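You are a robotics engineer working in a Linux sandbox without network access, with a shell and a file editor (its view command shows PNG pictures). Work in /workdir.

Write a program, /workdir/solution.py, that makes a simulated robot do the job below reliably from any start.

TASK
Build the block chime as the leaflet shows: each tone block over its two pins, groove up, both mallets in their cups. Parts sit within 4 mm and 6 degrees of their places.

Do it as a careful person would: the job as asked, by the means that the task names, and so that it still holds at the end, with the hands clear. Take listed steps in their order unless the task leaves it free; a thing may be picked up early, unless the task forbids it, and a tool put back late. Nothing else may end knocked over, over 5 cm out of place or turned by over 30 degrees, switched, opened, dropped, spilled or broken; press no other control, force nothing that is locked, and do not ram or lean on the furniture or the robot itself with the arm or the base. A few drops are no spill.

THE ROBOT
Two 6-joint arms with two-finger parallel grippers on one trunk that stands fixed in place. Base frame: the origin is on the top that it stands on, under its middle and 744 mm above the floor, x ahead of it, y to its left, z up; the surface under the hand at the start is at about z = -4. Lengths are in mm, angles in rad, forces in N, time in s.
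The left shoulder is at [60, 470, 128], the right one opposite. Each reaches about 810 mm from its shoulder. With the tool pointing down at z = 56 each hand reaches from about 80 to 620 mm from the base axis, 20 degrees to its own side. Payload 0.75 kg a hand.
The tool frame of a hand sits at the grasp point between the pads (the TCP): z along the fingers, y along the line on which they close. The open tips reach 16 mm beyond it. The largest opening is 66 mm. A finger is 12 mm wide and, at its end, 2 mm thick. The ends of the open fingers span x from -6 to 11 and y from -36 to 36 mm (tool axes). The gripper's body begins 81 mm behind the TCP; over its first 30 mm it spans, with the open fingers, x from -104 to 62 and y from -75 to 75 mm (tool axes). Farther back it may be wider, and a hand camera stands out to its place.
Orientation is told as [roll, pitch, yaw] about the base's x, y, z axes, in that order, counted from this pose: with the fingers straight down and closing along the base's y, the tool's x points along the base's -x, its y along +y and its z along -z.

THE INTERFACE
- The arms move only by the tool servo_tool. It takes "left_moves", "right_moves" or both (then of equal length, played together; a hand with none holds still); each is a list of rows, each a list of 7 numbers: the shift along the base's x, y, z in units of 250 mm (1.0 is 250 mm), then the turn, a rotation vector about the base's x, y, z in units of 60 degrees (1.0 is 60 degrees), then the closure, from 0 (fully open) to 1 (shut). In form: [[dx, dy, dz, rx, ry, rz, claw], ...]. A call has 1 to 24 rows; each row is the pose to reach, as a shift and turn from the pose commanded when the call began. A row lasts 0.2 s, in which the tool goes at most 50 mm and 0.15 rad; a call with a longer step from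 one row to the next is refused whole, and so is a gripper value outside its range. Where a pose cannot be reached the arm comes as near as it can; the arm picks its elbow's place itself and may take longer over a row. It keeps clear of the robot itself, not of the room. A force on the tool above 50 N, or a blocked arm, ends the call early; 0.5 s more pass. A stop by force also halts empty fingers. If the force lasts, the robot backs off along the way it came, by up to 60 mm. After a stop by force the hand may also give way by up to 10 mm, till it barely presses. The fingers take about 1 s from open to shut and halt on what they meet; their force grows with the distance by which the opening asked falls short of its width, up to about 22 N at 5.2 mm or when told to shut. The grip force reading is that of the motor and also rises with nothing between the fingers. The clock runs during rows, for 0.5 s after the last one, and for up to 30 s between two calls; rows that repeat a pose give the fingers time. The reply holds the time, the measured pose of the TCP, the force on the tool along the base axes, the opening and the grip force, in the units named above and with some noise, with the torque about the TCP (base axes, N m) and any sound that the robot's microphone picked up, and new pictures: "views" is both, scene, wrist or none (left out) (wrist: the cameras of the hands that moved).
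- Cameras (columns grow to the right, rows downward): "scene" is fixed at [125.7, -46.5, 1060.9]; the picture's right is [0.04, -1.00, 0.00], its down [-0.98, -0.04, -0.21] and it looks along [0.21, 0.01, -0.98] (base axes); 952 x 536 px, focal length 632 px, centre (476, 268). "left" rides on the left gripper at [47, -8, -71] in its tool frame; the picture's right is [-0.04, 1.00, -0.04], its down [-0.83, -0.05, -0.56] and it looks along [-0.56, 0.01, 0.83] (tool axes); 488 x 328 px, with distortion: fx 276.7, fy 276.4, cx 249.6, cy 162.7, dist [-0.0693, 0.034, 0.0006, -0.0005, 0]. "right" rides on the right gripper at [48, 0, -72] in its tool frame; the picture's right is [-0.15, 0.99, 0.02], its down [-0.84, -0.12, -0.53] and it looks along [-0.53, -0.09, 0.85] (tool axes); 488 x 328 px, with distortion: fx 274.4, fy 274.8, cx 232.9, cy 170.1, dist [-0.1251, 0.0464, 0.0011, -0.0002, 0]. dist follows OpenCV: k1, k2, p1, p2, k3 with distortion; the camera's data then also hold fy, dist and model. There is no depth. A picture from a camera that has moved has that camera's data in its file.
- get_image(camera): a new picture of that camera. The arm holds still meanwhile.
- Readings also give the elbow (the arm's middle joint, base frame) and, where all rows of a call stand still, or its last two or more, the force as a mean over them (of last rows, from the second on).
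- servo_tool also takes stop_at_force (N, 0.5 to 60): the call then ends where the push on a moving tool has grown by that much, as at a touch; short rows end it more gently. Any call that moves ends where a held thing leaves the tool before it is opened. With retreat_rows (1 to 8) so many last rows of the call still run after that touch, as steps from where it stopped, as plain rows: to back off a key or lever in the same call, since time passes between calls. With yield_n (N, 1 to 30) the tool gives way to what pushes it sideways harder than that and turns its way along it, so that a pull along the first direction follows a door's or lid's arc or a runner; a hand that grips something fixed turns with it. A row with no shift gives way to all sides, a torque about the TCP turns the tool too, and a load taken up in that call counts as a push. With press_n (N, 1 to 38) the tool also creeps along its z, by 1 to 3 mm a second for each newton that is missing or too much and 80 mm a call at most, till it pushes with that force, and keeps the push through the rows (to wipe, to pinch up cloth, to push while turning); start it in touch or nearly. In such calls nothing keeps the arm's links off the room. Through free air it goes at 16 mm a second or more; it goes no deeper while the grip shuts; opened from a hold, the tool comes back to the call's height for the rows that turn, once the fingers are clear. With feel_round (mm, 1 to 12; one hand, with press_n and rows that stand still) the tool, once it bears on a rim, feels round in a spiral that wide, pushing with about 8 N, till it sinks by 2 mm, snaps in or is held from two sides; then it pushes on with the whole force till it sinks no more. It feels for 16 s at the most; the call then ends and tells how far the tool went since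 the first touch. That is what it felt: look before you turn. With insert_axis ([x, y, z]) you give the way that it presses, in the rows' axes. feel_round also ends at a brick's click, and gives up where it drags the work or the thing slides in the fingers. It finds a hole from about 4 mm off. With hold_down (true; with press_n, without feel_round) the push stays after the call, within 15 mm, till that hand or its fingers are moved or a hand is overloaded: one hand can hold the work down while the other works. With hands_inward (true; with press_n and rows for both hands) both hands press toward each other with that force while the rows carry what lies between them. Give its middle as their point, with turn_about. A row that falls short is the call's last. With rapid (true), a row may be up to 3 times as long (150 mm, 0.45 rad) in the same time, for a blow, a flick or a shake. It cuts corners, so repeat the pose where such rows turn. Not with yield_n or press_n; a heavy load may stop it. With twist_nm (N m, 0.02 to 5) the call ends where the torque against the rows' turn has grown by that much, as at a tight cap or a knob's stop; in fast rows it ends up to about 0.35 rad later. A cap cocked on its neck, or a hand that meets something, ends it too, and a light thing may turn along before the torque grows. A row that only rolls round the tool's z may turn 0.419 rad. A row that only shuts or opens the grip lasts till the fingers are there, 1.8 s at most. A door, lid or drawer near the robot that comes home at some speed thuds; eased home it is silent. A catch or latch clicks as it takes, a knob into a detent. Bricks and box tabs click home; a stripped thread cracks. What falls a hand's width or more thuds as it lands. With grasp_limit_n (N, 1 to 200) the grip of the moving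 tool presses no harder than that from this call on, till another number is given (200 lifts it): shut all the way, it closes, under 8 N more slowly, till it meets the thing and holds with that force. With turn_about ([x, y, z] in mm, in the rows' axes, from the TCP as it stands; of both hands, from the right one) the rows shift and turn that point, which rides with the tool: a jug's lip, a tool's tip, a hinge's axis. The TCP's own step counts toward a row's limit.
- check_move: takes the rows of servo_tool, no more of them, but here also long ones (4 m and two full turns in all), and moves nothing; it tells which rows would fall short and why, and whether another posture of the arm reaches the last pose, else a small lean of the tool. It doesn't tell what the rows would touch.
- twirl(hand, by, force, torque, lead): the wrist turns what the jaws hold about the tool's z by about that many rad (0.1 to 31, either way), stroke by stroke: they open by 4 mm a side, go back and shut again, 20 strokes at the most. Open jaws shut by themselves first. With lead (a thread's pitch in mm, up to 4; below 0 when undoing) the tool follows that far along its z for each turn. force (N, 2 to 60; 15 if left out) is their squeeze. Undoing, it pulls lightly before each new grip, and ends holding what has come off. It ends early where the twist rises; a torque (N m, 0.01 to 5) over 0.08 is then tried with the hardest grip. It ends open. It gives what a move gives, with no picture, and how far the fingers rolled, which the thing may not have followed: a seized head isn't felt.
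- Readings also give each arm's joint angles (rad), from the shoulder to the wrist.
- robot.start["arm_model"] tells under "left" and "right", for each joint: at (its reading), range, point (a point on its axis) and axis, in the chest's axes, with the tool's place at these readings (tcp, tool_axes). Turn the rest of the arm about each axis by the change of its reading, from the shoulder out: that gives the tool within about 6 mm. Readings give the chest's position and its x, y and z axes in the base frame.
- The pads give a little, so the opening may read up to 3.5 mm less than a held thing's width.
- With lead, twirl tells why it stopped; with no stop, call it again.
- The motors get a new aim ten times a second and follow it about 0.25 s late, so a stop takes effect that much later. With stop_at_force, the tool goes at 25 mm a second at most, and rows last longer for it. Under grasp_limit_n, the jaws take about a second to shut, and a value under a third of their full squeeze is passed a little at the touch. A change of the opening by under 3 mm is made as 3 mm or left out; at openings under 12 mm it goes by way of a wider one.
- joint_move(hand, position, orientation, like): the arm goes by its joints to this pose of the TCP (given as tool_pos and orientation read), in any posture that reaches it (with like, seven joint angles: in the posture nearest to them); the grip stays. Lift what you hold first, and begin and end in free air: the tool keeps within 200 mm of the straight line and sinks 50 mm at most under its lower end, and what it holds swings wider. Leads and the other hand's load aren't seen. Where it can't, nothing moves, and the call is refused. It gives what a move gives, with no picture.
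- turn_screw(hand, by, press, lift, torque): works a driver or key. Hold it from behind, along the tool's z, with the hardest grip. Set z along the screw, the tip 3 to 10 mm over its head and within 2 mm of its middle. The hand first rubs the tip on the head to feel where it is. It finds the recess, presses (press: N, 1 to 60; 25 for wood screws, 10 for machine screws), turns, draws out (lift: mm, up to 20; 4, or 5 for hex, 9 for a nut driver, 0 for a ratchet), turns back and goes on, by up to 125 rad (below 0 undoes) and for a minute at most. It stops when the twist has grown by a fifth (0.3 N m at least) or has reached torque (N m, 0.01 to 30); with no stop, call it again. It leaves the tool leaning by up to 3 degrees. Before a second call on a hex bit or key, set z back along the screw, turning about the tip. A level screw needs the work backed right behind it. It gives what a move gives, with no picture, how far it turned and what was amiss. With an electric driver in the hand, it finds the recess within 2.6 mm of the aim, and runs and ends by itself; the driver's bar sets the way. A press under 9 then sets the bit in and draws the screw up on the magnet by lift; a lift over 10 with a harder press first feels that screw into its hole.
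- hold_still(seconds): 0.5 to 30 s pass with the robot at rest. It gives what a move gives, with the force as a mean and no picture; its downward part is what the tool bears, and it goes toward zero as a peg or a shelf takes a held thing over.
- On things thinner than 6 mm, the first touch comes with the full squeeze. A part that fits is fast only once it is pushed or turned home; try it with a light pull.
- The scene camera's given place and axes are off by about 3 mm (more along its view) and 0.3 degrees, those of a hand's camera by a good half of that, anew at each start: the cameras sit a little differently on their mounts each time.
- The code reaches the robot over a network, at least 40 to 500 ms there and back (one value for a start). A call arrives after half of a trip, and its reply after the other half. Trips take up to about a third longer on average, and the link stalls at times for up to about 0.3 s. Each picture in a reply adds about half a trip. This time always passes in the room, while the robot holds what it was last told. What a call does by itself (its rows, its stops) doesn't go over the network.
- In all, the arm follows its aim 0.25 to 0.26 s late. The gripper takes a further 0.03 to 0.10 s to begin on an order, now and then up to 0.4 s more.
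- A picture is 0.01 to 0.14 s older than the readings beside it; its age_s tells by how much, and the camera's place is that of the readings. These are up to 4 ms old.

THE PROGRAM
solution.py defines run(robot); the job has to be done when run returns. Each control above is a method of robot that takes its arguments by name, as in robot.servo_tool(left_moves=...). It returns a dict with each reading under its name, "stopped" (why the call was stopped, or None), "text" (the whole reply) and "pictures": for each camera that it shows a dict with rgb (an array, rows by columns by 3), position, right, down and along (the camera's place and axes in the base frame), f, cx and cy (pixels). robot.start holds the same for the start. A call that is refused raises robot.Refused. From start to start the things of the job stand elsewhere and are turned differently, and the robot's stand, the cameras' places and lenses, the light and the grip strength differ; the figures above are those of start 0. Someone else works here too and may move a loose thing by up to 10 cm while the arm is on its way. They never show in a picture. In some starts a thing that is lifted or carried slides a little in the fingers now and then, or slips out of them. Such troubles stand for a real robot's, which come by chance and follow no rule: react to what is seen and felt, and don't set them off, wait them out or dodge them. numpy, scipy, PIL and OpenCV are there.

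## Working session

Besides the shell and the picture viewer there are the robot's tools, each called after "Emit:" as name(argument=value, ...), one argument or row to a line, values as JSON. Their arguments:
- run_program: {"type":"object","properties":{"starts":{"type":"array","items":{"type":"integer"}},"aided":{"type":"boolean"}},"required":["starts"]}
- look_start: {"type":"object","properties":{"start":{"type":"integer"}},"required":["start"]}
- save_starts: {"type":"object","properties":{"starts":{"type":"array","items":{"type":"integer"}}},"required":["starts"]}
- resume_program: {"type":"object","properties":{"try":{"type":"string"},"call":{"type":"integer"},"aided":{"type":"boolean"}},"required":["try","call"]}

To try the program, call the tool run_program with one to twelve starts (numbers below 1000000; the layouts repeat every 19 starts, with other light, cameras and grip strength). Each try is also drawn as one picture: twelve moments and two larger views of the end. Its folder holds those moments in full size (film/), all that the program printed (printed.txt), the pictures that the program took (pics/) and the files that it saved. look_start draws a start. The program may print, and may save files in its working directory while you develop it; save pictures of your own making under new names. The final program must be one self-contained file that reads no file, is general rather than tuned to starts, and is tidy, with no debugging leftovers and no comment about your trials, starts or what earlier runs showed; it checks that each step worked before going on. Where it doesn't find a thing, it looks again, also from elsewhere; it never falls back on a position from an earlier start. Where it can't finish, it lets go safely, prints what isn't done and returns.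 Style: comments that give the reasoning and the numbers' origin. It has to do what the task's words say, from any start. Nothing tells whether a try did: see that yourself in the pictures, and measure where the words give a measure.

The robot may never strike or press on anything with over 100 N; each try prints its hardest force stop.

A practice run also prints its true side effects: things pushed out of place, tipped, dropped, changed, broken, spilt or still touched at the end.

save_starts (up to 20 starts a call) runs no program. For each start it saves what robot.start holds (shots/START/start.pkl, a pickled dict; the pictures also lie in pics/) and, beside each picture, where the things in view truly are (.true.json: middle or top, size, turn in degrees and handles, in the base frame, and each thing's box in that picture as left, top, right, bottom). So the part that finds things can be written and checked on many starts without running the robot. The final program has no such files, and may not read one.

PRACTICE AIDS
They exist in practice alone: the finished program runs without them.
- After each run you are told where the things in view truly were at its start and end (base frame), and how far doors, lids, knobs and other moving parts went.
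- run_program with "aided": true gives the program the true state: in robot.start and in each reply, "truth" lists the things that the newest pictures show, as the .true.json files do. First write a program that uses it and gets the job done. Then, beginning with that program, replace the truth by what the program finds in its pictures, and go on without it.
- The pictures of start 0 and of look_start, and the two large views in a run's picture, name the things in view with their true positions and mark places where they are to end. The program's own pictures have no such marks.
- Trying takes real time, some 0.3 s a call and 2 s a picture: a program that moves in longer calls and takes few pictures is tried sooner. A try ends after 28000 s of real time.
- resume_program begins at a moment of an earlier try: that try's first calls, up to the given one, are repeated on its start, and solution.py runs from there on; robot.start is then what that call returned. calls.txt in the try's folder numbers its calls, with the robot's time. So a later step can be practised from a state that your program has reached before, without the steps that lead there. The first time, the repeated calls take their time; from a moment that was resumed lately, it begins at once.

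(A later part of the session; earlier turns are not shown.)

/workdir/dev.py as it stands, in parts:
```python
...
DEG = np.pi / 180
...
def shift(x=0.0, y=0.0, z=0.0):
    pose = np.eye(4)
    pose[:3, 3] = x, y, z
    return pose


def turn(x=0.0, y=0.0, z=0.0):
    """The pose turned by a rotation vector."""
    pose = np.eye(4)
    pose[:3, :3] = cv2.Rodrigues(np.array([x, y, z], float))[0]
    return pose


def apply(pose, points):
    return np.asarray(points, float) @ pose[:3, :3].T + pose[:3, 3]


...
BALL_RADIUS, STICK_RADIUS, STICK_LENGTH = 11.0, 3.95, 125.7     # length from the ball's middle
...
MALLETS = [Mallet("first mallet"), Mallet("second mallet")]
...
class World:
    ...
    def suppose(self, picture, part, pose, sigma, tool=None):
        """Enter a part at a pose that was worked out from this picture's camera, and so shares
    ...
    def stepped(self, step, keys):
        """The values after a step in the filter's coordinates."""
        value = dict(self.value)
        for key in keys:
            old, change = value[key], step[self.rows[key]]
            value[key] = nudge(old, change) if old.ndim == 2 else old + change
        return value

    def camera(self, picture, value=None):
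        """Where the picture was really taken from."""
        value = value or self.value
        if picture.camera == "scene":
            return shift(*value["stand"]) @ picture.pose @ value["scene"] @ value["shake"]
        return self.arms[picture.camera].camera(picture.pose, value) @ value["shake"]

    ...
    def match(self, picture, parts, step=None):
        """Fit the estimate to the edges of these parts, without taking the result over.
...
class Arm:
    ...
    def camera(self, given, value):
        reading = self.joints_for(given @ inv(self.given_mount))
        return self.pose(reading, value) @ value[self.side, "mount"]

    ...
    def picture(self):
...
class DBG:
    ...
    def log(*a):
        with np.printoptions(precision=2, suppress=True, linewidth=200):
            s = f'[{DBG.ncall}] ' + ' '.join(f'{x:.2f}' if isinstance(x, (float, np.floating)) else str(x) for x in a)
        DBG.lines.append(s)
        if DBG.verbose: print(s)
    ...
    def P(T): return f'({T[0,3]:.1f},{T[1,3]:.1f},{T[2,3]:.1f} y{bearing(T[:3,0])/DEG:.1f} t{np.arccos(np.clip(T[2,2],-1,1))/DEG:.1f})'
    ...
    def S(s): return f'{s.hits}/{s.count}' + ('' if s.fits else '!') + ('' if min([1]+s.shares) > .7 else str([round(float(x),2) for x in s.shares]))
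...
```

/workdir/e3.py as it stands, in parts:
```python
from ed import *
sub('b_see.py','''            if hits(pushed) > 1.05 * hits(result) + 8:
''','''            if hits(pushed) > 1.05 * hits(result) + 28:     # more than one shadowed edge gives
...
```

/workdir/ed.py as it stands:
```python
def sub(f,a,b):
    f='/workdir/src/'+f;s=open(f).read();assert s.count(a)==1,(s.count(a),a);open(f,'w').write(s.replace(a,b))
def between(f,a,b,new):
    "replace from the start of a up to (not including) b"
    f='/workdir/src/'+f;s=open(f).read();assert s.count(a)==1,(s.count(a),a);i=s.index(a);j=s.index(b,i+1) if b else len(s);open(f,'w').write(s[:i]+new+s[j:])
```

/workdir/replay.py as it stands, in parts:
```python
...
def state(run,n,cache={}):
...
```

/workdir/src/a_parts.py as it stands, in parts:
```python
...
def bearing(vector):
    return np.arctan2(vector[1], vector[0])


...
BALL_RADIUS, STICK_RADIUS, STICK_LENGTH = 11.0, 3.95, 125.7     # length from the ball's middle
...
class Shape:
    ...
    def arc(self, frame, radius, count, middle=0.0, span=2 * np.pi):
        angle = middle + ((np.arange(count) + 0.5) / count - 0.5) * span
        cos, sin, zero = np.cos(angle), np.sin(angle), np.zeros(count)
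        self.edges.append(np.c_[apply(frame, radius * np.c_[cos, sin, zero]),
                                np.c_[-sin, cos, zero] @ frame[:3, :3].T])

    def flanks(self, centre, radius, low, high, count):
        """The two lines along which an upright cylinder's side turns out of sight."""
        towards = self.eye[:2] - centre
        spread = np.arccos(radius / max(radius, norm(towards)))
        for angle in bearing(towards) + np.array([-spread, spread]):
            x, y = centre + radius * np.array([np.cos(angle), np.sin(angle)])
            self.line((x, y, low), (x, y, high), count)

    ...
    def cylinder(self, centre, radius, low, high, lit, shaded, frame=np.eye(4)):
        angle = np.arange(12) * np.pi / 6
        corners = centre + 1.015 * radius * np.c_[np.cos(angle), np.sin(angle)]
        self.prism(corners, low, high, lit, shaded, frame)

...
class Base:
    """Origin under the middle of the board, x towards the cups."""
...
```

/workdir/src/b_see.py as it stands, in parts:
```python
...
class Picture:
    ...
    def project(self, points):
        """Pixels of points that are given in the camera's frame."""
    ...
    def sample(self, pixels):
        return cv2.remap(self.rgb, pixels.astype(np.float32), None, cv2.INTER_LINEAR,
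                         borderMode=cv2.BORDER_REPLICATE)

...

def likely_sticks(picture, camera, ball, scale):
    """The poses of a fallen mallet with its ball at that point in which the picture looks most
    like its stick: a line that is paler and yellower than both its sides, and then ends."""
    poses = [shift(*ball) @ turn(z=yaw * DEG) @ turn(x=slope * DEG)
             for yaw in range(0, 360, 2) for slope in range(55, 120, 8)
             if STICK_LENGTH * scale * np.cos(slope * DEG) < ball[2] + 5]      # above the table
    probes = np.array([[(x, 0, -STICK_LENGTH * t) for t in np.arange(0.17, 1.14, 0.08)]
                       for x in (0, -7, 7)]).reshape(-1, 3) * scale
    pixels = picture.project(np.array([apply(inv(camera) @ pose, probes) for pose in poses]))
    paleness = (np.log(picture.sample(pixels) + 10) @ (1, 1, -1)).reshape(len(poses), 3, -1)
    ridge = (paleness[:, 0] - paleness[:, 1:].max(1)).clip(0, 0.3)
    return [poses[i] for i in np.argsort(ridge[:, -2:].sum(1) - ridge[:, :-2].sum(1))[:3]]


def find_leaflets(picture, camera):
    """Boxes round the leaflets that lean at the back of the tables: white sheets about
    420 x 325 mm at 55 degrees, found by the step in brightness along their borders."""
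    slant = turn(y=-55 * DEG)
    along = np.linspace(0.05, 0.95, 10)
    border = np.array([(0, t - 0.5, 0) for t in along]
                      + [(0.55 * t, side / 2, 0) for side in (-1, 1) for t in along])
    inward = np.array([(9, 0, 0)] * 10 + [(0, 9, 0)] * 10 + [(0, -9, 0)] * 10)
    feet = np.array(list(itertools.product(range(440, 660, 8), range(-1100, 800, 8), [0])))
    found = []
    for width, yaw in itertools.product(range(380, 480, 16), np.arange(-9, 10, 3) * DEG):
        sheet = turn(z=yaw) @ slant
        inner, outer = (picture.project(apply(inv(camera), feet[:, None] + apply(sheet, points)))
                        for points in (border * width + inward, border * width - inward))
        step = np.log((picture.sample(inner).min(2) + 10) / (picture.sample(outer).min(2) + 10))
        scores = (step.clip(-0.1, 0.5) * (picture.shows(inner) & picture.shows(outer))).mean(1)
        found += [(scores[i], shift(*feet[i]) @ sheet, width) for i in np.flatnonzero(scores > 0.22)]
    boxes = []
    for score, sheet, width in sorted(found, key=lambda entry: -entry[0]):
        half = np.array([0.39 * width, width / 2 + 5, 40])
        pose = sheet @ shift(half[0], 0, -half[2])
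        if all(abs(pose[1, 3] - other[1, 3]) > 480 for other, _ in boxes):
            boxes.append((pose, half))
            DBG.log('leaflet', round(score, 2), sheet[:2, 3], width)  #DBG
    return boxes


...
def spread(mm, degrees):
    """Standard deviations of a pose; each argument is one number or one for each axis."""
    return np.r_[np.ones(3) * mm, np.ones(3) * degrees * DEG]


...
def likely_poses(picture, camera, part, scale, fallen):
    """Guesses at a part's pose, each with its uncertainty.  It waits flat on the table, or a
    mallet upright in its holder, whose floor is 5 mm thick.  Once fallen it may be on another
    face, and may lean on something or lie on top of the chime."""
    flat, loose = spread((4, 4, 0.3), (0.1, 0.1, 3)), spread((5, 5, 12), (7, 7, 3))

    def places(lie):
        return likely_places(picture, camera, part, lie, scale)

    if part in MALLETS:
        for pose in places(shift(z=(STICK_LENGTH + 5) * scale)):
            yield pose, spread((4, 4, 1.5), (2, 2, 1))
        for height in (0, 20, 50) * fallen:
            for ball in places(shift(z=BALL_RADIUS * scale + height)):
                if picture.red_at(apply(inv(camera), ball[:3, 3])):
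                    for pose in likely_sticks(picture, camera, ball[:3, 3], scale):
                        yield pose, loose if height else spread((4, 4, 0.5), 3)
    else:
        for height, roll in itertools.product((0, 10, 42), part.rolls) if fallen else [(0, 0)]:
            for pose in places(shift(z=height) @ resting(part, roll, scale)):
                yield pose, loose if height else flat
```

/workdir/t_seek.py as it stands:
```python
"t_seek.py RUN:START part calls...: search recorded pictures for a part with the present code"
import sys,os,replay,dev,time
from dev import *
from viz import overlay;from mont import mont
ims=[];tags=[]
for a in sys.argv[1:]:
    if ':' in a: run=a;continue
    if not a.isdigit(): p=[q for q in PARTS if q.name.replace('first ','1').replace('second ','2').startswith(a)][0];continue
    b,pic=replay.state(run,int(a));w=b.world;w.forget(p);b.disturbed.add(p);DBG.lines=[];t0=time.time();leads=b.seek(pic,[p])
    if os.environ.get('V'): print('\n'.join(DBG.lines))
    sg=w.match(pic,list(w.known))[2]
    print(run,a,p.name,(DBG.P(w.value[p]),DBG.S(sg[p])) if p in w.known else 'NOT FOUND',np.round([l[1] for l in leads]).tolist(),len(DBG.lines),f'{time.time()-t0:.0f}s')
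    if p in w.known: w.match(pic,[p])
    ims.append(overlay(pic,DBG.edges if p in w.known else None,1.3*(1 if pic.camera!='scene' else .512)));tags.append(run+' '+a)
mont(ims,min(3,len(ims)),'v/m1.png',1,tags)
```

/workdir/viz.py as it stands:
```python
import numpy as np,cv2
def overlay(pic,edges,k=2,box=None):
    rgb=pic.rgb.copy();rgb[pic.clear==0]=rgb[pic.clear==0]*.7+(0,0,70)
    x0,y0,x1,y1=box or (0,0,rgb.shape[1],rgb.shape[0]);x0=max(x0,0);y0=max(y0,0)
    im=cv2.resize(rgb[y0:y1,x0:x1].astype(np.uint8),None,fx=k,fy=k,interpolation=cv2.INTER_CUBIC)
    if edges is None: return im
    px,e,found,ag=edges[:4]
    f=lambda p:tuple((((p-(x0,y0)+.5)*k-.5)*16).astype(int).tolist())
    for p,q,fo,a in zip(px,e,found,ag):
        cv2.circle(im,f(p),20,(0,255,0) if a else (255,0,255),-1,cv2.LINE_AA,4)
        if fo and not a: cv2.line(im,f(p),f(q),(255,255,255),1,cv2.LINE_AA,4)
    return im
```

Emit:
resume_program(
  try="017_start101",
  call=553,
  aided=true,
)

```text
start 101: the program ran to its end; ended at 1517 s after 372 calls; force stops 0; side effects: none; picture: runs/021_start101/film.png
truly, at the start (base frame, mm): chime base middle [424.0, -135.0, 13.0], turned -89.0 degrees; pinned rail middle [267.0, -124.0, 12.0], turned -75.0 degrees; pinned rail middle [140.0, -162.0, 12.0], turned -86.0 degrees; red grooved tone block middle [355.0, -386.0, 0.0], turned -104.0 degrees; orange grooved tone block middle [405.0, 145.0, 0.0], turned -147.0 degrees; yellow grooved tone block middle [501.0, -512.0, 0.0], turned 165.0 degrees; green grooved tone block middle [258.0, 74.0, 0.0], turned 49.0 degrees; blue grooved tone block middle [508.0, -384.0, 0.0], turned -72.0 degrees; purple grooved tone block middle [576.0, 202.0, 0.0], turned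 34.0 degrees; mallet middle [283.0, -346.0, 60.0], turned -85.0 degrees; mallet middle [285.0, -407.0, 60.0], turned -86.0 degrees; slim dark foil packet middle [252.0, 292.0, 2.0], turned 4.0 degrees; slim copper foil packet middle [421.0, 306.0, 2.0], turned 4.0 degrees; slim silver foil packet middle [245.0, 372.0, 2.0], turned 4.0 degrees; slim copper foil packet middle [415.0, 386.0, 2.0], turned 4.0 degrees; leaflet middle [653.0, -86.0, 130.0], turned -85.0 degrees
truly, at the end (base frame, mm): chime base middle [424.0, -136.0, 13.0], turned -89.0 degrees; pinned rail middle [373.0, -123.0, 27.0], turned -82.0 degrees; pinned rail middle [474.0, -121.0, 27.0], turned -96.0 degrees; red grooved tone block middle [422.0, -29.0, 35.0], turned 1.0 degrees; orange grooved tone block middle [422.0, -67.0, 35.0], turned -179.0 degrees; yellow grooved tone block middle [422.0, -104.0, 35.0], turned -179.0 degrees; green grooved tone block middle [423.0, -141.0, 35.0], turned 1.0 degrees; blue grooved tone block middle [423.0, -177.0, 35.0], turned 0.0 degrees; purple grooved tone block middle [425.0, -215.0, 35.0], turned -180.0 degrees; mallet middle [451.0, -257.0, 71.0], turned 36.0 degrees; mallet middle [397.0, -258.0, 71.0], turned -63.0 degrees; short divider middle [304.0, -656.0, 12.0], turned -86.0 degrees; short divider middle [337.0, -654.0, 12.0], turned -86.0 degrees; short divider middle [371.0, -651.0, 12.0], turned -86.0 degrees; press beam middle [272.0, 550.0, 4.0], turned -86.0 degrees; press base middle [386.0, 559.0, 91.0], turned -86.0 degrees
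The chime is built.
[925] END calls 925 pics 85 real s 740.68 cpu 270.86
```

```bash
cd /workdir && export OMP_NUM_THREADS=1 && W=190 ./lg 021:101 553 930 'cand|move|travel|look|check|in hand' | head -70
```

```text
[560] RELAY first mallet (282.9,-20.0,12.0 y0.0 t90.0) inf 13.55 7.24
[560] PICK first mallet right (533.0,-181.6,10.2 y139.1 t109.4) cost 13.55 grasp (-0.5,8.8,-4.8 y66.6 t123.9) open 27.44
[572] gap 16.80 20.44
[588] SETBACK the first mallet is not where the right hand can take it
[598] RELAY first mallet (282.9,60.0,12.0 y0.0 t90.0) inf 2.62 7.82
[598] PICK first mallet right (283.5,-23.5,10.2 y93.5 t119.9) cost 2.62 grasp (0.2,9.1,-4.2 y62.6 t119.9) open 34.44
[606] PICK first mallet right (283.5,-23.3,10.2 y93.6 t120.2) cost 2.68 grasp (0.2,9.1,-4.2 y63.0 t120.2) open 34.44
[612] PICK first mallet right (283.5,-23.4,10.1 y93.7 t120.4) cost 2.62 grasp (0.2,9.1,-4.2 y62.8 t120.4) open 34.44
[622] gap 16.80 20.44
[638] PICK first mallet right (282.9,58.3,7.8 y90.0 t89.9) cost 16.19 grasp (-0.3,9.7,2.5 y92.0 t70.0) open 27.44
[646] SETBACK the first mallet is not where the right hand can take it
[652] RELAY first mallet (282.9,-20.0,12.0 y0.0 t90.0) inf 2.64 7.34
[652] PICK first mallet left (280.3,57.8,10.2 y91.7 t118.4) cost 2.64 grasp (0.1,8.3,-5.6 y-93.4 t118.4) open 34.44
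[666] PICK first mallet left (280.2,57.4,10.0 y91.7 t117.5) cost 2.83 grasp (-0.2,9.3,-3.8 y119.2 t117.5) open 34.44
[680] PICK first mallet left (280.1,57.1,10.0 y91.9 t116.9) cost 2.83 grasp (-0.1,8.5,-5.4 y-88.1 t116.9) open 34.44
[697] PICK first mallet left (280.4,58.3,8.2 y92.4 t116.5) cost 3.81 grasp (-0.2,8.5,-5.4 y-84.7 t116.5) open 34.44
[714] SETBACK the first mallet is not seen clearly enough to take it
[717] RELAY first mallet (282.9,-20.0,12.0 y0.0 t90.0) inf 3.40 7.33
[717] PICK first mallet left (280.2,58.4,8.1 y92.7 t116.1) cost 3.40 grasp (-0.3,8.5,-5.3 y-81.5 t116.1) open 34.44
[728] gap 17.00 20.44
[749] SETBACK the first mallet is not where the right hand can take it
[805] PICK purple block right (433.1,-207.2,43.0 y9.3 t12.0) cost 3.95 grasp (0.0,0.0,20.0 y0.0 t0.0) open 31.16
[815] gap 23.30 24.16
[820] feet [-50.9 1.52 61.04 -50.9 1.24 61.49]
[826] feet [-49.09 -1.33 52.61 -49.1 -1.03 53.41]
[829] feet [-3.1 -0.62 12.42 -3.11 -0.48 11.94]
[833] feet [-0.32 -0.05 3.96 -0.33 -0.1 3.56]
[834] probe F [1.3 0.7 2.5]
[835] feet [ 0.3 -1.29 -5.69 0.29 -1.26 -5.06]
[845] PLACED purple block (435.0,-213.7,34.4 y0.6 t0.1) [ 0.22 -0.55 0.52 0.22 -0.8 0.7 ] True
[845] PICK first mallet right (279.2,-21.5,8.9 y60.6 t86.2) cost 6.94 grasp (0.0,9.7,2.5 y90.0 t70.0) open 34.44
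[861] gap 18.50 20.44
[866] feet [-17.74 0.37 32.77]
[869] feet [-3.08 1.95 14.94]
[871] probe F [1.8 0.7 3.1]
[872] feet [-2.61 -0.6 -5.65]
[883] PLACED first mallet (456.9,-256.9,129.8 y100.0 t0.2) [-6.58 -1.09 -1.08] True
[883] PICK second mallet right (292.5,-406.3,120.6 y0.0 t0.8) cost 0.07 grasp (1.5,0.0,3.8 y0.0 t8.0) open 34.44
[895] gap 16.50 20.44
[899] feet [19.67 4.46 23.82]
[902] feet [-0.16 0.37 15.34]
[904] probe F [1.8 0.4 3.7]
[905] feet [-1.25 -0.84 -7.5 ]
[916] PLACED second mallet (407.0,-257.8,130.0 y20.3 t0.2) [ 0.22 -1.09 -0.75] True
[925] END calls 925 pics 85 real s 740.68 cpu 270.86
```

```bash
cd /workdir && export OMP_NUM_THREADS=1 && W=175 ./lg 021:101 572 598 'move|travel|check' | head -36; echo ....; W=175 ./lg 021:101 735 822 'cand|move|travel|check' | head -40
```

```text
[572] gap 16.80 20.44
[576] in hand? 0 0 0.00 8/24!
[576] in hand? 0 0 -0.14 8/23!
[576] in hand? 0 0 0.14 13/26
[576] in hand? 0 0 -0.31 9/22!
[576] in hand? 0 0 0.31 5/32!
[576] in hand? 0 8 0.00 2/26!
[576] in hand? -12 0 0.00 6/28!
[576] in hand? 12 0 0.00 1/30!
[576] in hand? 0 8 -0.14 6/26!
[576] in hand? 0 8 0.14 10/27!
[576] in hand? 0 8 -0.31 6/22!
[576] in hand? 0 8 0.31 2/30!
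[576] in hand? -12 0 -0.14 3/26!
[576] in hand? -12 0 0.14 2/27!
[576] in hand? -12 0 -0.31 2/27!
[576] in hand? -12 0 0.31 6/18!
[576] in hand? -12 8 0.00 4/28!
[576] in hand? 12 0 -0.14 1/27!
[576] in hand? 12 0 0.14 2/32!
[576] in hand? 12 0 -0.31 1/27!
[576] in hand? 12 0 0.31 1/34!
[576] in hand? 12 8 0.00 0/32!
[576] in hand? -12 8 -0.14 4/27!
[576] in hand? -12 8 0.14 17/30
[576] in hand? -12 8 -0.31 3/27!
[576] in hand? -12 8 0.31 3/35!
[576] in hand? 12 8 -0.14 0/30!
[576] in hand? 12 8 0.14 0/33!
[576] in hand? 12 8 -0.31 1/28!
[576] in hand? 12 8 0.31 1/38!
[585] look right bas:32/33 2ra:17/21 red:38/38 ora:44/44 1ma:22/42
[588] look right bas:24/32 2ra:17/25 red:7/7 ora:12/13 yel:3/3 1ma:18/63!
[588] SETBACK the first mallet is not where the right hand can take it
[594] look right bas:44/45 2ra:7/16! red:7/12[0.47] yel:52/52 gre:44/44 blu:0/6! 1ma:17/64!
[594] cand first mallet 0.00 (284.1,-22.4,7.6 y89.8 t90.0) s 0.929 15/64!
....
[742] look left bas:48/49 2ra:1/9! red:0/5![0.23] ora:0/2! yel:0/1! 1ma:26/48
[745] look left bas:2/27![0.37] 2ra:15/16 red:27/43![0.11] ora:30/33[0.69] yel:35/37 gre:28/32 1ma:27/30
[749] SETBACK the first mallet is not where the right hand can take it
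[755] look right bas:75/93 1ra:7/21! 2ra:14/26 red:53/61![0.16] ora:61/61 yel:94/94 gre:97/97 blu:17/96![0.16, 0.14] pur:6/87![0.14] 1ma:18/45!
[758] look right bas:13/22[0.64] 1ra:22/25 2ra:15/15 red:92/92 ora:95/95 yel:69/69 gre:68/68 blu:12/36![0.16] pur:0/3! 1ma:10/14
[766] look right bas:112/119 1ra:6/17! 2ra:14/22 red:48/55![0.26] ora:64/64 yel:91/91 gre:95/95 blu:14/96![0.16, 0.14] pur:3/76![0.18, 0.16] 1ma:14/43!
[769] look right bas:120/124 1ra:5/5 2ra:5/11 red:38/40 ora:58/58 yel:79/79 gre:97/97 blu:93/103 pur:8/83![0.16, 0.37] 1ma:0/2! 2ma:27/27
[773] look right bas:51/51 2ra:7/12 red:16/16 yel:52/52 gre:41/41 blu:6/6 1ma:29/56
[776] look right bas:126/127 1ra:5/6 2ra:5/7 ora:8/8 yel:36/36 gre:59/61 blu:63/65 pur:3/58!
[779] look right bas:137/142 1ra:6/13 2ra:11/15 red:24/26 ora:42/42 yel:61/61 gre:75/75 blu:91/100 pur:5/97![0.14, 0.16] 1ma:17/30
[783] look right bas:14/15 1ma:17/30
[787] look right bas:9/9 2ma:9/9
[791] look right bas:64/64
[796] look right 2ma:12/12
[801] look right bas:132/135 1ra:1/3! 2ra:10/23![0.53] red:95/96 ora:75/75 yel:92/92 gre:68/68 blu:25/25 pur:3/19![0.2] 1ma:3/6
[805] look right bas:81/128 1ra:23/25 2ra:4/7 red:96/96 ora:100/100 yel:99/99 gre:103/103 blu:82/83 pur:103/105 1ma:46/74
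[805] PICK purple block right (433.1,-207.2,43.0 y9.3 t12.0) cost 3.95 grasp (0.0,0.0,20.0 y0.0 t0.0) open 31.16
[808] look right bas:67/72 1ra:6/10 2ra:15/25[0.62] red:41/41 ora:68/69 yel:51/51 gre:96/96 blu:97/97 pur:98/98
[811] look right bas:41/45 1ra:3/4 ora:4/4 yel:29/29 gre:52/52 blu:47/47 pur:88/89
[815] gap 23.30 24.16
[817] look bas:17/45![0.06] ora:9/9 yel:38/38 gre:56/57 blu:33/46 pur:66/92 hold (0.8,0.2,-19.7 y0.5 t0.2) d [-0.35 0.92 0.3 0.02 -0.11 -0.59]
[820] look bas:30/53![0.08] 2ra:4/6 red:2/3 ora:39/41 yel:62/62 gre:49/51 blu:27/27 pur:78/89 hold (0.9,0.3,-19.9 y0.6 t0.2) d [-0.09 0.02 0.14 -0. -0.03 -0.01]
[820] feet [-50.9 1.52 61.04 -50.9 1.24 61.49]
```

```bash
cd /workdir && export OMP_NUM_THREADS=1 && python build.py dev; grep -n 'look' runs/021_start101/log.txt | grep -o '\[[0-9]*\] .*' | sed -E 's/^(\[[0-9]+\]).*(blu:[^ ]*).*(pur:[^ ]*).*/\1 \2 \3/' | grep -v look | tr '\n' ';' | cut -c1-1200; echo; W=150 ./lg 021:101 560 584 'cand|hand|check' | head -30; K=1.25 python replay.py 021:101 567 576 585 588 594 766
```

```text
[556] blu:57/57 pur:94/94;[564] blu:33/33 pur:64/65;[567] blu:18/25[0.57] pur:7/7;[755] blu:17/96![0.16, pur:6/87![0.14];[758] blu:12/36![0.16] pur:0/3!;[766] blu:14/96![0.16, pur:3/76![0.18,;[769] blu:93/103 pur:8/83![0.16,;[776] blu:63/65 pur:3/58!;[779] blu:91/100 pur:5/97![0.14,;[801] blu:25/25 pur:3/19![0.2];[805] blu:82/83 pur:103/105;[808] blu:97/97 pur:98/98;[811] blu:47/47 pur:88/89;[817] blu:33/46 pur:66/92;[820] blu:27/27 pur:78/89;[823] blu:12/13 pur:75/86;[826] blu:31/33 pur:77/90;[829] blu:33/41 pur:79/92;[833] blu:31/40 pur:81/92;[835] blu:34/38 pur:79/92;[842] blu:100/100 pur:90/90;[845] blu:69/69 pur:68/68;[880] blu:67/67 pur:91/91;[883] blu:50/54 pur:78/78;[899] blu:60/60 pur:57/57;[902] blu:35/35 pur:33/34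;[905] blu:30/30 pur:35/35;[913] blu:81/81 pur:95/95;[916] blu:81/81 pur:84/84;[919] blu:99/99 pur:73/73;[922] blu:96/96 pur:95/95;

[560] RELAY first mallet (282.9,-20.0,12.0 y0.0 t90.0) inf 13.55 7.24
[560] PICK first mallet right (533.0,-181.6,10.2 y139.1 t109.4) cost 13.55 grasp (-0.5,8.8,-4.8 y66.6 t123.9) open 27.44
[561] travel right (510.0,-227.9,90.1 y63.6 t15.0) room 6.58 ends 30.00 18.58 3 282.53
[564] look right bas:26/28 1ra:6/6 red:9/9 ora:6/6 yel:6/6 gre:7/7 blu:33/33 pur:64/65 1ma:40/53
[565] travel right (532.6,-182.8,52.0 y63.2 t14.0) room 1.00 ends 11.46 0.19 3 82.52
[567] look right bas:0/15! 1ra:0/1! gre:3/3 blu:18/25[0.57] pur:7/7 1ma:25/37
[568] move (533.0,-182.7,39.7 y63.3 t13.9) left [ 1.23 1.18 1.42 0.02 -0.36 -0.05] F [1.4 0.8 2.7]
[569] move (533.0,-182.7,39.7 y63.3 t13.9) left [-0.83 -0.2 0.49 0.11 0.14 -0.01] F [-8.1 -4. 0.8]
[570] move T (533.0,-182.6,26.7 y63.3 t13.9) left [ 0.25 -0.25 -0.8 -0.32 0.54 0.16] F [4. 0.1 4.3]
[571] move T (533.0,-182.6,19.7 y63.3 t13.9) left [-2.37 -0.38 -3.74 -0.66 0.72 0.15] F [ 0.3 -1.1 2. ]
[572] gap 16.80 20.44
[573] move (533.0,-182.6,56.3 y63.3 t13.9) left [-1.19 -0.67 -1.27 -0.31 0.59 0.07] F [ 0.8 0.5 -3.1]
[574] travel right (279.0,-23.3,64.2 y9.9 t37.4) room 7.93 ends 12.14 30.00 3 97.99
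[577] move (279.0,-23.3,44.2 y9.9 t37.4) left [-0.97 0.93 -1.5 0.62 0.17 0.47] F [0.4 2.1 2.3]
[578] move T (279.0,-23.3,36.2 y9.9 t37.4) left [-0.48 0.8 0.28 0.17 0.37 -0.1 ] F [0.1 2.1 3.1]
[579] move T (279.0,-23.3,29.2 y9.9 t37.4) left [-0.68 1.91 -0.23 0.28 0.32 -0.16] F [-0.6 0.7 2.6]
[580] move T (279.0,-23.3,23.7 y9.9 t37.4) left [-0.27 1.23 -0.86 0.19 0.08 -0.04] F [-2.3 -5.4 2.8]
[583] travel right (259.4,-27.5,84.2 y12.0 t0.0) room 18.00 ends 30.00 30.00 1 84.22
```

View /workdir/v/m1.png

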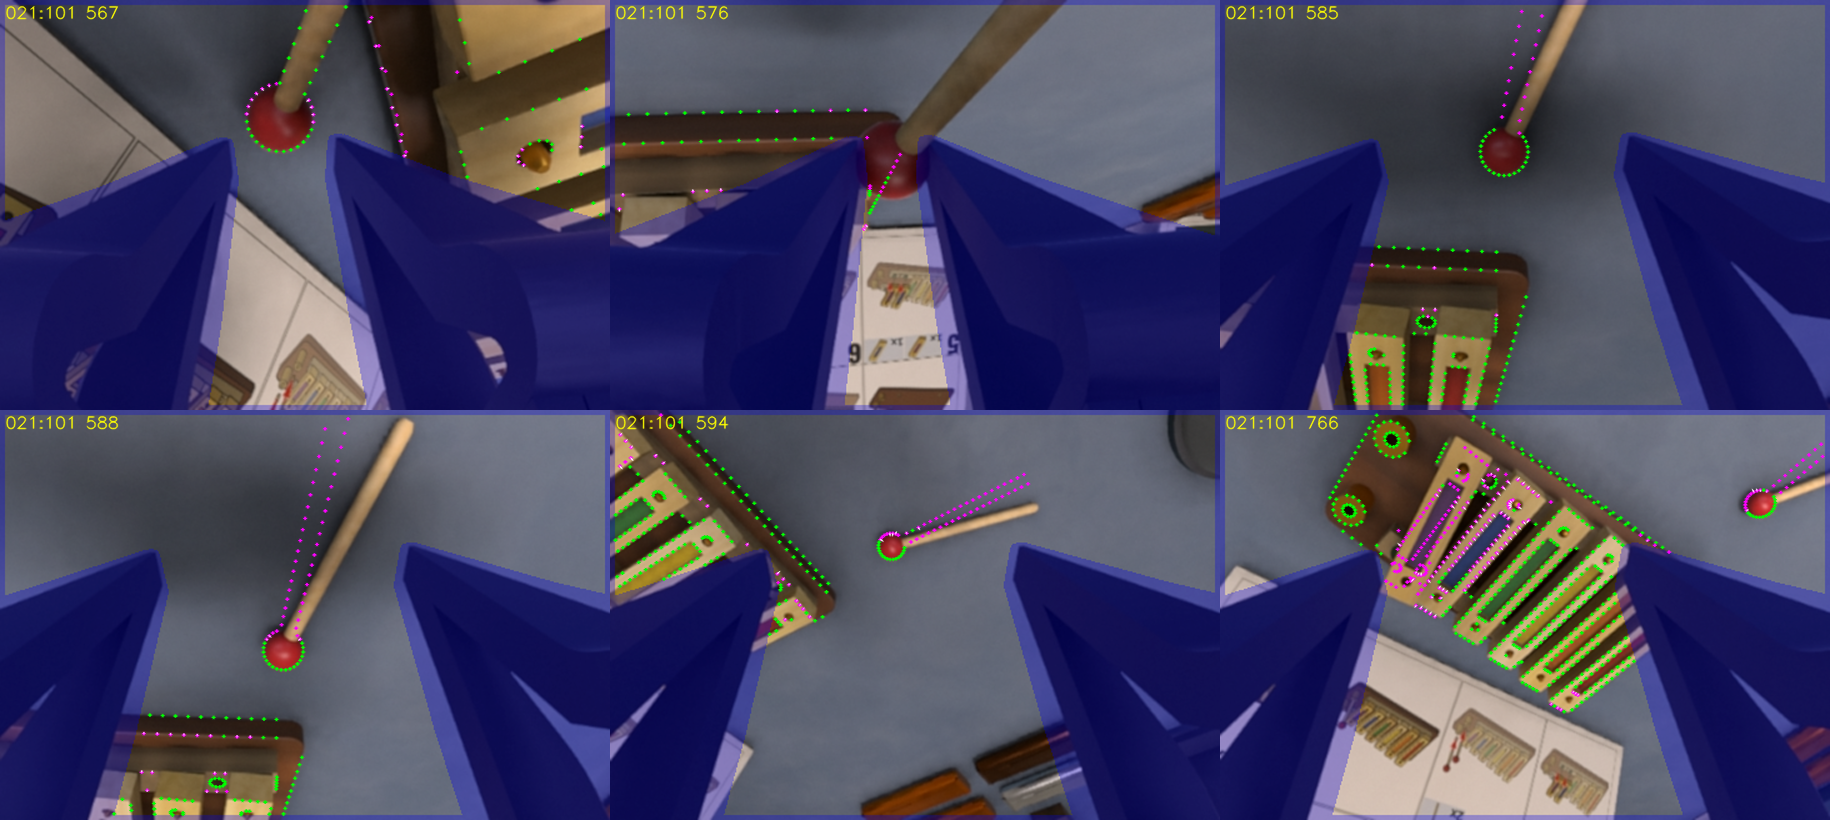

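```bash
cd /workdir && export OMP_NUM_THREADS=1 && python - <<'E'
from ed import *
between('b_see.py', '''def likely_sticks(''', '''def find_leaflets''', '''def likely_stick(picture, camera, ball, scale):
    """The pose of a fallen mallet with its ball at that point in which the picture looks most
    like its stick: a line that is paler and yellower than both its sides, and then ends.
    One view allows two slopes; a stick that ends on the table gets the benefit of the doubt."""
    lowest = np.arccos((ball[2] / scale - STICK_RADIUS) / STICK_LENGTH)
    angles = np.array(list(itertools.product(np.arange(0, 360, 2) * DEG,
                                             np.arange(lowest, 122 * DEG, 7 * DEG))))
    poses = [shift(*ball) @ turn(z=yaw) @ turn(x=slope) for yaw, slope in angles]
    probes = np.array([[(x, 0, -STICK_LENGTH * t) for t in np.arange(0.17, 1.14, 0.08)]
                       for x in (0, -7, 7)]).reshape(-1, 3) * scale
    pixels = picture.project(np.array([apply(inv(camera) @ pose, probes) for pose in poses]))
    paleness = (np.log(picture.sample(pixels) + 10) @ (1, 1, -1)).reshape(len(poses), 3, -1)
    ridge = ((paleness[:, 0] - paleness[:, 1:].max(1)) / 0.3).clip(0, 1)
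    scores = ridge[:, :-2].sum(1) - ridge[:, -2:].sum(1) + 0.8 * (angles[:, 1] == lowest)
    return poses[scores.argmax()]


''')
sub('b_see.py', '''                    for pose in likely_sticks(picture, camera, ball[:3, 3], scale):
                        yield pose, loose if height else spread((4, 4, 0.5), 3)
''', '''                    yield (likely_stick(picture, camera, ball[:3, 3], scale),
                           loose if height else spread((4, 4, 0.5), 3))
''')
E
python build.py dev; python t_seek.py 017:101 1ma 553 556 017:103 2ma 491 522 541 021:101 1ma 588 594 652 773 805 2>&1 | cut -c1-170 | tail -12
```

```text
017:103 522 second mallet ('(64.1,-213.2,10.3 y-86.7 t85.9)', '43/68') [[64.0, -213.0]] 9 1s
017:103 541 second mallet ('(66.1,-219.8,10.3 y-77.1 t86.2)', '40/62') [[66.0, -220.0]] 11 2s
021:101 588 first mallet ('(283.5,-23.0,10.1 y76.1 t85.6)', '44/65') [[284.0, -23.0]] 6 1s
021:101 594 first mallet NOT FOUND [] 10 2s
Traceback (most recent call last):
  File "/workdir/t_seek.py", line 9, in <module>
    b,pic=replay.state(run,int(a));w=b.world;w.forget(p);b.disturbed.add(p);DBG.lines=[];t0=time.time();leads=b.seek(pic,[p])
          ~~~~~~~~~~~~^^^^^^^^^^^^
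  File "/workdir/replay.py", line 15, in state
    (start,calls,_),snaps=cache[run];sn=snaps[n]
                                        ~~~~~^^^
KeyError: 652
```

```bash
cd /workdir && export OMP_NUM_THREADS=1 && python t_seek.py 017:101 1ma 553 556 017:103 2ma 491 021:101 1ma 773 805 2>&1 | cut -c1-170 | tail -12;  V=1 python t_seek.py 021:101 1ma 594 | cut -c1-150; grep -E '^\[6(4|5)[0-9]\].*look' runs/021_start101/log.txt | cut -c1-150
```

```text
017:101 553 first mallet ('(533.0,-181.7,10.2 y139.6 t106.9)', '45/52') [[533.0, -182.0]] 6 1s
017:101 556 first mallet ('(533.5,-182.0,10.2 y135.4 t106.3)', '36/56') [[533.0, -182.0]] 9 1s
017:103 491 second mallet ('(57.4,-205.5,10.3 y-91.3 t85.7)', '43/67') [[57.0, -205.0]] 10 1s
021:101 773 first mallet NOT FOUND [] 14 2s
021:101 805 first mallet ('(302.7,-61.0,39.8 y51.6 t76.5)', '35/52') [[303.0, -61.0]] 10 2s
[0]    cand first mallet 0.61 (257.7,-72.1,121.4 y0.0 t0.0) s 0.929 4/27!
[0]    cand first mallet 0.56 (259.0,212.3,121.4 y-0.0 t0.0) s 0.929 3/17!
[0]    cand first mallet 0.49 (122.2,-51.1,121.4 y-0.0 t0.0) s 0.929 1/21!
[0]    cand first mallet 0.48 (313.8,171.3,121.4 y-0.0 t0.0) s 0.929 5/17!
[0]    cand first mallet 0.46 (385.6,125.9,121.4 y0.0 t0.0) s 0.929 7/17!
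[0]    cand first mallet 0.00 (283.5,-23.5,10.2 y76.3 t86.7) s 0.929 35/65
[0]    cand first mallet 0.00 (252.2,272.0,10.2 y62.0 t86.8) s 0.929 5/27!
[0]    cand first mallet 0.00 (278.8,-31.9,29.8 y71.9 t77.6) s 0.929 32/65
[0]    cand first mallet 0.00 (269.2,-51.4,72.5 y61.6 t63.6) s 0.929 29/73!
[0]    cand first mallet 0.00 (443.7,216.7,61.0 y122.0 t110.5) s 0.929 26/55
021:101 594 first mallet NOT FOUND [] 10 2s
[642]   look right bas:1/1 2ra:0/2! 1ma:16/71! s 0.9291 [ 0.46 -0.06 -0.11 -1.07 -3.52  1.66]
[646]   look right bas:26/26 1ra:1/2 2ra:17/23 red:49/50 ora:46/46 yel:9/9 1ma:17/64! s 0.9291 [ 0.45 -0.06 -0.11 -1.08 -3.52  1.65]
[656]   look left bas:1/8! 2ra:2/6![0.54] 1ma:16/44! s 0.9291 [ 0.39  0.22 -0.69 -0.49 -1.87  1.62]
```

```bash
cd /workdir && export OMP_NUM_THREADS=1 && cat > t4.py <<'E'
import replay,dev
from dev import *
np.set_printoptions(precision=1,suppress=True,linewidth=220)
ims=[]
for run,n,p,(x,y,yaw) in [('021:101',594,0,(283.5,-23.5,76.3)),('021:101',588,0,(283.5,-23,76.1)),('021:101',773,0,(279.2,-21.5,60.6)),('021:101',805,0,(279.2,-21.5,60.6)),('017:103',522,1,(64.1,-213.2,-86.7))]:
    b,pic=replay.state(run,n);w=b.world;p=MALLETS[p]
    w.suppose(pic,p,shift(x,y,10.2)@turn(z=yaw*DEG)@turn(x=86.8*DEG),spread((3,3,.3),(.3,.3,2)))
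    st,cov,sg=w.match(pic,[p]);pixels, edges, found, agrees, owner, local, miss, normals=DBG.edges
    m=np.where(found,miss,np.nan);stick=local[:,2]<-11.5
    print(run,n,DBG.S(sg[p]),DBG.P(w.stepped(st,w.rows)[p]));print(' ball',m[~stick]);print(' a',m[stick&(local[:,0]>0)]);print(' b',m[stick&(local[:,0]<=0)])
    c=pixels.mean(0).astype(int);im=cv2.copyMakeBorder(pic.rgb,60,60,60,60,0)[c[1]+10:c[1]+110,c[0]:c[0]+120];ims.append(cv2.resize(im,None,fx=3,fy=3,interpolation=cv2.INTER_CUBIC))
cv2.imwrite('v/m2.png',np.hstack(ims)[...,::-1].clip(0,255).astype('uint8'))
E
python t4.py
```

```text
021:101 594 35/65 (283.5,-23.5,10.2 y76.4 t86.8)
 ball [ 2.1  2.1  nan  nan  nan  2.5  0.6  0.2  0.1  0.1  0.   0.  -0.  -0.  -0.   0.   0.1  0.1  0.2  0.5  0.5  1.5  1.9 -1.9 -1.8]
 a [ 0.  -0.1 -0.1 -0.   0.   0.1 -0.  -0.   0.   0.   0.1 -0.   0.   0.1  0.1 -0.   0.   0.   0.1  0.2]
 b [-2.2 -1.9 -2.  -2.4 -2.2 -2.2  nan -2.2 -2.8 -2.6  nan  nan  nan -2.7  nan  nan  1.3  nan  nan  nan]
021:101 588 45/65 (283.4,-23.1,10.2 y76.5 t86.8)
 ball [ 1.1  1.   0.6  0.5  0.4  0.3  0.1 -0.2 -0.2 -0.1 -0.1  0.1  0.2  0.2  0.4  0.6  0.7  1.   1.   1.   nan  nan  nan  nan  nan]
 a [-0.1 -0.  -0.2 -0.1 -0.1  0.  -0.1 -0.1 -0.  -0.2 -0.1 -0.1 -0.1 -0.1 -0.2 -0.1 -0.1 -0.2 -0.2 -0.1]
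 b [-2.8  nan  nan  nan  nan  nan  nan  0.5  0.6  0.6  0.7  0.6  0.5  0.7  0.6  0.5  0.5  nan  1.   nan]
021:101 773 28/55 (278.7,-22.7,10.2 y61.0 t86.8)
 ball [-1.8  nan  nan  nan  nan  1.5  1.5  2.   0.5  0.2  0.1  0.  -0.  -0.1 -0.  -0.   0.   0.1  0.2  0.3  0.4  1.2  2.2  nan]
 a [ 0.   0.   0.  -0.  -0.   0.  -0.  -0.  -0.   0.1  0.   0.1  0.1  0.1  0.1]
 b [-1.5 -1.5 -1.5 -1.7 -1.9 -2.1 -2.5 -2.6  nan  nan  nan  nan  nan  nan  nan  nan]
021:101 805 46/74 (280.7,-23.8,10.2 y60.8 t86.6)
 ball [ 0.4  0.3 -0.4  1.4 -2.6 -2.7  0.   nan  nan -2.5 -1.3  0.3  0.4  0.4  0.4  0.3  0.3  0.  -0.1 -0.1 -0.1 -0.4  0.1  0.4 -0.3  0.4  0.4]
 a [-0.1 -0.1 -0.  -0.1 -0.1 -0.1 -0.  -0.  -0.1 -0.1 -0.1  0.   0.1  0.  -0.  -0.   0.1  0.1  0.1  0.2  0.5]
 b [ nan  nan -1.5 -1.5 -1.5 -2.6 -2.7 -2.6 -2.6 -2.6 -2.5 -2.6 -2.7 -2.8  nan -2.7  nan  nan  nan  nan  0.5  0.5  0.5  0.5  0.7  0.9]
017:103 522 44/69 (63.8,-213.1,10.2 y-87.1 t86.8)
 ball [0.4 0.5 1.3 1.2 0.5 0.4 0.3 0.3 0.4 0.6 0.7 0.6 0.3 0.7 0.6 0.9 0.8 0.5 0.5 0.5 0.5 0.5 0.5 0.5 0.5 0.4]
 a [-1.5  1.9  1.  -1.2  2.1  1.7 -1.2  2.  -1.2 -1.2 -1.  -1.1 -1.2 -1.1 -1.  -1.1 -1.2 -1.   nan  nan  1.5]
 b [-0.   0.   0.  -0.  -0.  -0.1 -0.   0.1  0.1  0.1  0.1  0.1  0.1  0.1  0.1  0.1 -0.   0.1  0.1  0.1  0.1  0.4]
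```

View /workdir/v/m2.png

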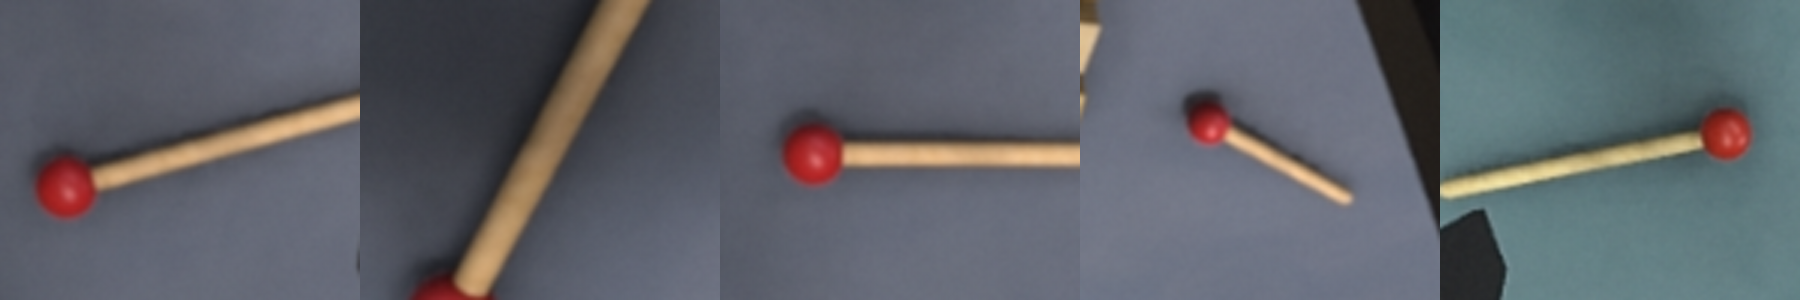

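```bash
cd /workdir && export OMP_NUM_THREADS=1 && python - <<'E'
from ed import *
between('a_parts.py', '''        shape.cylinder(axis, STICK_RADIUS, -STICK_LENGTH''', '''

BASE = Base()''', '''        # From afar the stick's shaded sides blur into the ground, and it looks thinner.
        stick = STICK_RADIUS * (0.8 if norm(shape.eye) > 200 else 1)
        shape.cylinder(axis, stick, -STICK_LENGTH, 1 - BALL_RADIUS, STICK, STICK)
        # Its edges are used when it lies, or hangs in the fingers: not in a socket.
        if shape.up[2] < 0.9 or shape.held:
            shape.flanks(axis, stick, -STICK_LENGTH, -BALL_RADIUS, 20)
            shape.arc(shift(z=1 - STICK_LENGTH), stick, 7, bearing(shape.eye), 2.0)
''')
E
python build.py dev; python t_seek.py 017:101 1ma 553 556 017:103 2ma 491 522 541 021:101 1ma 588 594 642 646 656 773 805 2>&1 | cut -c1-170 | tail -12
```

```text
017:101 553 first mallet ('(533.2,-181.8,10.2 y139.5 t108.1)', '43/56') [[533.0, -182.0]] 11 2s
017:101 556 first mallet ('(533.0,-181.4,10.2 y136.1 t107.1)', '40/61') [[533.0, -181.0]] 9 1s
017:103 491 second mallet ('(57.0,-204.8,10.3 y-91.6 t86.4)', '65/68') [[57.0, -205.0]] 6 1s
017:103 522 second mallet ('(63.9,-212.6,10.3 y-86.8 t86.4)', '52/69') [[64.0, -213.0]] 6 1s
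017:103 541 second mallet ('(65.5,-219.4,10.3 y-77.1 t86.5)', '54/64') [[66.0, -219.0]] 6 1s
021:101 588 first mallet ('(278.4,-23.4,15.9 y85.7 t110.5)', '37/65') [[278.0, -23.0]] 6 1s
021:101 594 first mallet NOT FOUND [] 10 2s
021:101 642 first mallet ('(279.4,59.5,9.9 y76.8 t86.7)', '60/72') [[279.0, 60.0]] 1 0s
021:101 646 first mallet NOT FOUND [] 10 1s
021:101 656 first mallet ('(278.7,58.5,6.5 y76.9 t86.9)', '64/70') [[279.0, 58.0]] 2 0s
021:101 773 first mallet NOT FOUND [] 14 2s
021:101 805 first mallet NOT FOUND [] 10 2s
```

```bash
cd /workdir && export OMP_NUM_THREADS=1 && python t4.py; cat > t5.py <<'E'
import replay,dev
from dev import *
np.set_printoptions(precision=0,suppress=True,linewidth=220)
b,pic=replay.state('021:101',773);w=b.world;p=MALLETS[0]
T=shift(278.7,-22.7,10.2)@turn(z=61*DEG)@turn(x=86.8*DEG)
c=pic.project(apply(inv(w.camera(pic))@T,(0,0,-50))).round().astype(int);print(pic.rgb[c[1]-9:c[1]+10,c[0]].T)
c=pic.project(apply(inv(w.camera(pic))@T,(0,0,0))).round().astype(int);print(pic.rgb[c[1]-16:c[1]+15,c[0]].T)
E
python t5.py
```

```text
021:101 594 34/66 (283.5,-23.1,10.2 y76.0 t86.8)
 ball [ 2.   1.8  nan  nan  2.7  2.1  0.3  0.1  0.1  0.   0.   0.1  0.1  0.2  0.3  0.4  0.4  0.5  0.6  0.7  0.8  1.1  1.4  1.8  nan -1.9]
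 a [-0.2 -0.2 -0.3 -0.1 -0.1  0.  -0.  -0.   0.   0.1  0.2  0.1  0.2  0.3  0.4  0.2  0.4  0.4  0.4  0.5]
 b [nan nan nan nan nan nan nan nan nan nan nan nan nan nan nan nan nan nan nan nan]
021:101 588 33/65 (283.7,-22.6,10.2 y76.4 t86.8)
 ball [ 0.6  0.3  0.  -0.1 -0.1 -0.  -0.2 -0.3 -0.1  0.1  0.3  0.6  0.7  0.9  1.   1.2  1.3  1.5  1.5  1.4  2.3  nan  nan  nan  nan]
 a [-0.1 -0.1 -0.3 -0.1 -0.   0.1 -0.1  0.1  0.1  0.   0.1  0.1  0.2  0.1  0.1  0.3  0.3  0.2  0.3  0.3]
 b [ nan  nan  nan  nan  nan  nan  nan -2.3  nan -1.9 -1.7 -1.8 -1.9 -1.5 -1.7 -1.8 -1.6  nan  nan  nan]
021:101 773 30/57 (278.7,-22.6,10.2 y60.5 t86.8)
 ball [-1.9  nan  nan  nan  nan  1.   1.5  2.   0.3  0.2  0.1  0.1  0.1  0.1  0.1  0.1  0.3  0.3  0.4  0.4  0.5  1.   1.   1.1  1.8  nan]
 a [-0.1 -0.1 -0.1 -0.1 -0.   0.1  0.1  0.1  0.1  0.3  0.3  0.4  0.4  0.5  0.6]
 b [ nan  nan  nan -0.3  nan  nan  nan  nan -0.3  nan  nan  nan  nan  nan  nan  nan]
021:101 805 50/75 (280.8,-23.4,10.2 y60.6 t86.7)
 ball [ 0.1  0.  -0.3  0.6  nan  nan -0.   nan  nan -2.5 -0.8  0.4  0.5  0.6  0.6  0.5  0.5  0.4  0.3  0.1  0.  -0.1  0.1  0.1  0.4 -0.5  0.2  0.2]
 a [-0.1 -0.1 -0.  -0.1 -0.1 -0.  -0.   0.   0.  -0.   0.   0.1  0.2  0.2  0.1  0.1  0.2  0.4  0.4  0.5  0.5]
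 b [ nan  nan  nan  nan  nan  nan  nan  nan  nan  nan  nan  nan  nan  nan  nan  nan  nan  nan  nan  nan  0.5  0.2  0.1 -0.  -0.1 -0. ]
017:103 522 56/69 (63.7,-212.4,10.2 y-87.1 t86.8)
 ball [0.7 0.6 1.  1.7 0.7 0.4 0.2 0.1 0.1 0.2 0.3 0.1 0.2 0.2 0.2 0.8 0.6 0.3 0.5 0.6 0.7 0.9 0.9 0.9 0.9 0.8]
 a [-0.1 -0.  -0.2  0.   nan  0.2 -0.  -0.   nan  nan  0.3  0.  -0.   nan  0.1 -0.  -0.1  0.2  nan  nan -0. ]
 b [ 0.   0.1  0.1 -0.  -0.1 -0.1 -0.   0.   0.1  0.   0.   0.  -0.   0.  -0.1 -0.  -0.1 -0.1 -0.  -0.  -0.   0.4]
[[ 82.  76.  67.  60.  65.  99. 146. 181. 201. 214. 218. 211. 180. 133. 104.  97.  97.  97.  96.]
 [ 84.  78.  68.  59.  57.  82. 119. 147. 163. 173. 177. 172. 149. 114.  98.  98. 100. 100. 100.]
 [ 94.  87.  77.  63.  53.  64.  89. 108. 120. 128. 130. 129. 118. 101.  99. 108. 112. 113. 113.]]
[[ 82.  77.  68.  60.  56.  59.  64.  71.  83. 100. 118. 137. 154. 165. 170. 174. 182. 194. 207. 214. 209. 200. 189. 184. 180. 171. 156. 141. 121. 103.  93.]
 [ 85.  80.  70.  61.  56.  53.  47.  36.  27.  26.  29.  38.  48.  53.  54.  55.  61.  76.  92.  99.  91.  73.  55.  44.  40.  39.  47.  68.  84.  91.  93.]
 [ 96.  89.  79.  68.  63.  60.  53.  41.  32.  29.  34.  43.  54.  59.  59.  58.  64.  77.  93. 100.  92.  75.  56.  45.  41.  41.  51.  75.  94. 103. 106.]]
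```

```bash
cd /workdir && export OMP_NUM_THREADS=1 && python - <<'E'
from ed import *
between('a_parts.py', '''        # From afar the stick's shaded''', '''

BASE = Base()''', '''        lies = shape.up[2] < 0.9
        colour = WOOD if lies else STICK
        shape.cylinder(axis, STICK_RADIUS, -STICK_LENGTH, 1 - BALL_RADIUS, colour, colour)
        if lies or shape.held:      # in a socket it leans anyhow, and only the ball is of use
            shape.flanks(axis, STICK_RADIUS, -STICK_LENGTH, -BALL_RADIUS, 20)
            shape.arc(shift(z=1 - STICK_LENGTH), STICK_RADIUS, 7, bearing(shape.eye), 2.0)
''')
E
python build.py dev; python t_seek.py 017:101 1ma 553 556 017:103 2ma 491 522 541 021:101 1ma 588 594 642 646 656 773 805 2>&1 | cut -c1-170 | tail -12
```

```text
017:101 553 first mallet ('(533.0,-181.7,10.2 y139.6 t106.8)', '47/53') [[533.0, -182.0]] 6 1s
017:101 556 first mallet ('(533.4,-182.0,10.2 y135.4 t106.3)', '39/57') [[533.0, -182.0]] 9 1s
017:103 491 second mallet ('(57.3,-205.3,10.3 y-91.1 t85.3)', '48/68') [[57.0, -205.0]] 10 1s
017:103 522 second mallet ('(64.1,-213.3,10.3 y-86.2 t85.3)', '43/68') [[64.0, -213.0]] 9 1s
017:103 541 second mallet ('(66.2,-220.1,10.3 y-76.2 t86.0)', '47/63') [[66.0, -220.0]] 11 2s
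021:101 588 first mallet ('(283.6,-23.0,10.1 y75.5 t84.1)', '50/65') [[284.0, -23.0]] 6 1s
021:101 594 first mallet ('(283.5,-23.6,10.2 y75.3 t86.5)', '40/65') [[284.0, -24.0]] 10 2s
021:101 642 first mallet ('(279.4,59.5,9.9 y76.8 t86.7)', '61/72') [[279.0, 60.0]] 1 0s
021:101 646 first mallet ('(280.4,57.6,10.2 y75.6 t86.3)', '36/65') [[280.0, 58.0]] 10 1s
021:101 656 first mallet ('(278.6,58.5,6.5 y76.9 t86.9)', '66/70') [[279.0, 58.0]] 2 1s
021:101 773 first mallet ('(279.7,-21.0,6.3 y53.4 t72.1)', '58/68') [[280.0, -21.0]] 14 2s
021:101 805 first mallet ('(302.8,-61.1,40.0 y51.6 t76.4)', '37/52') [[303.0, -61.0]] 10 2s
```

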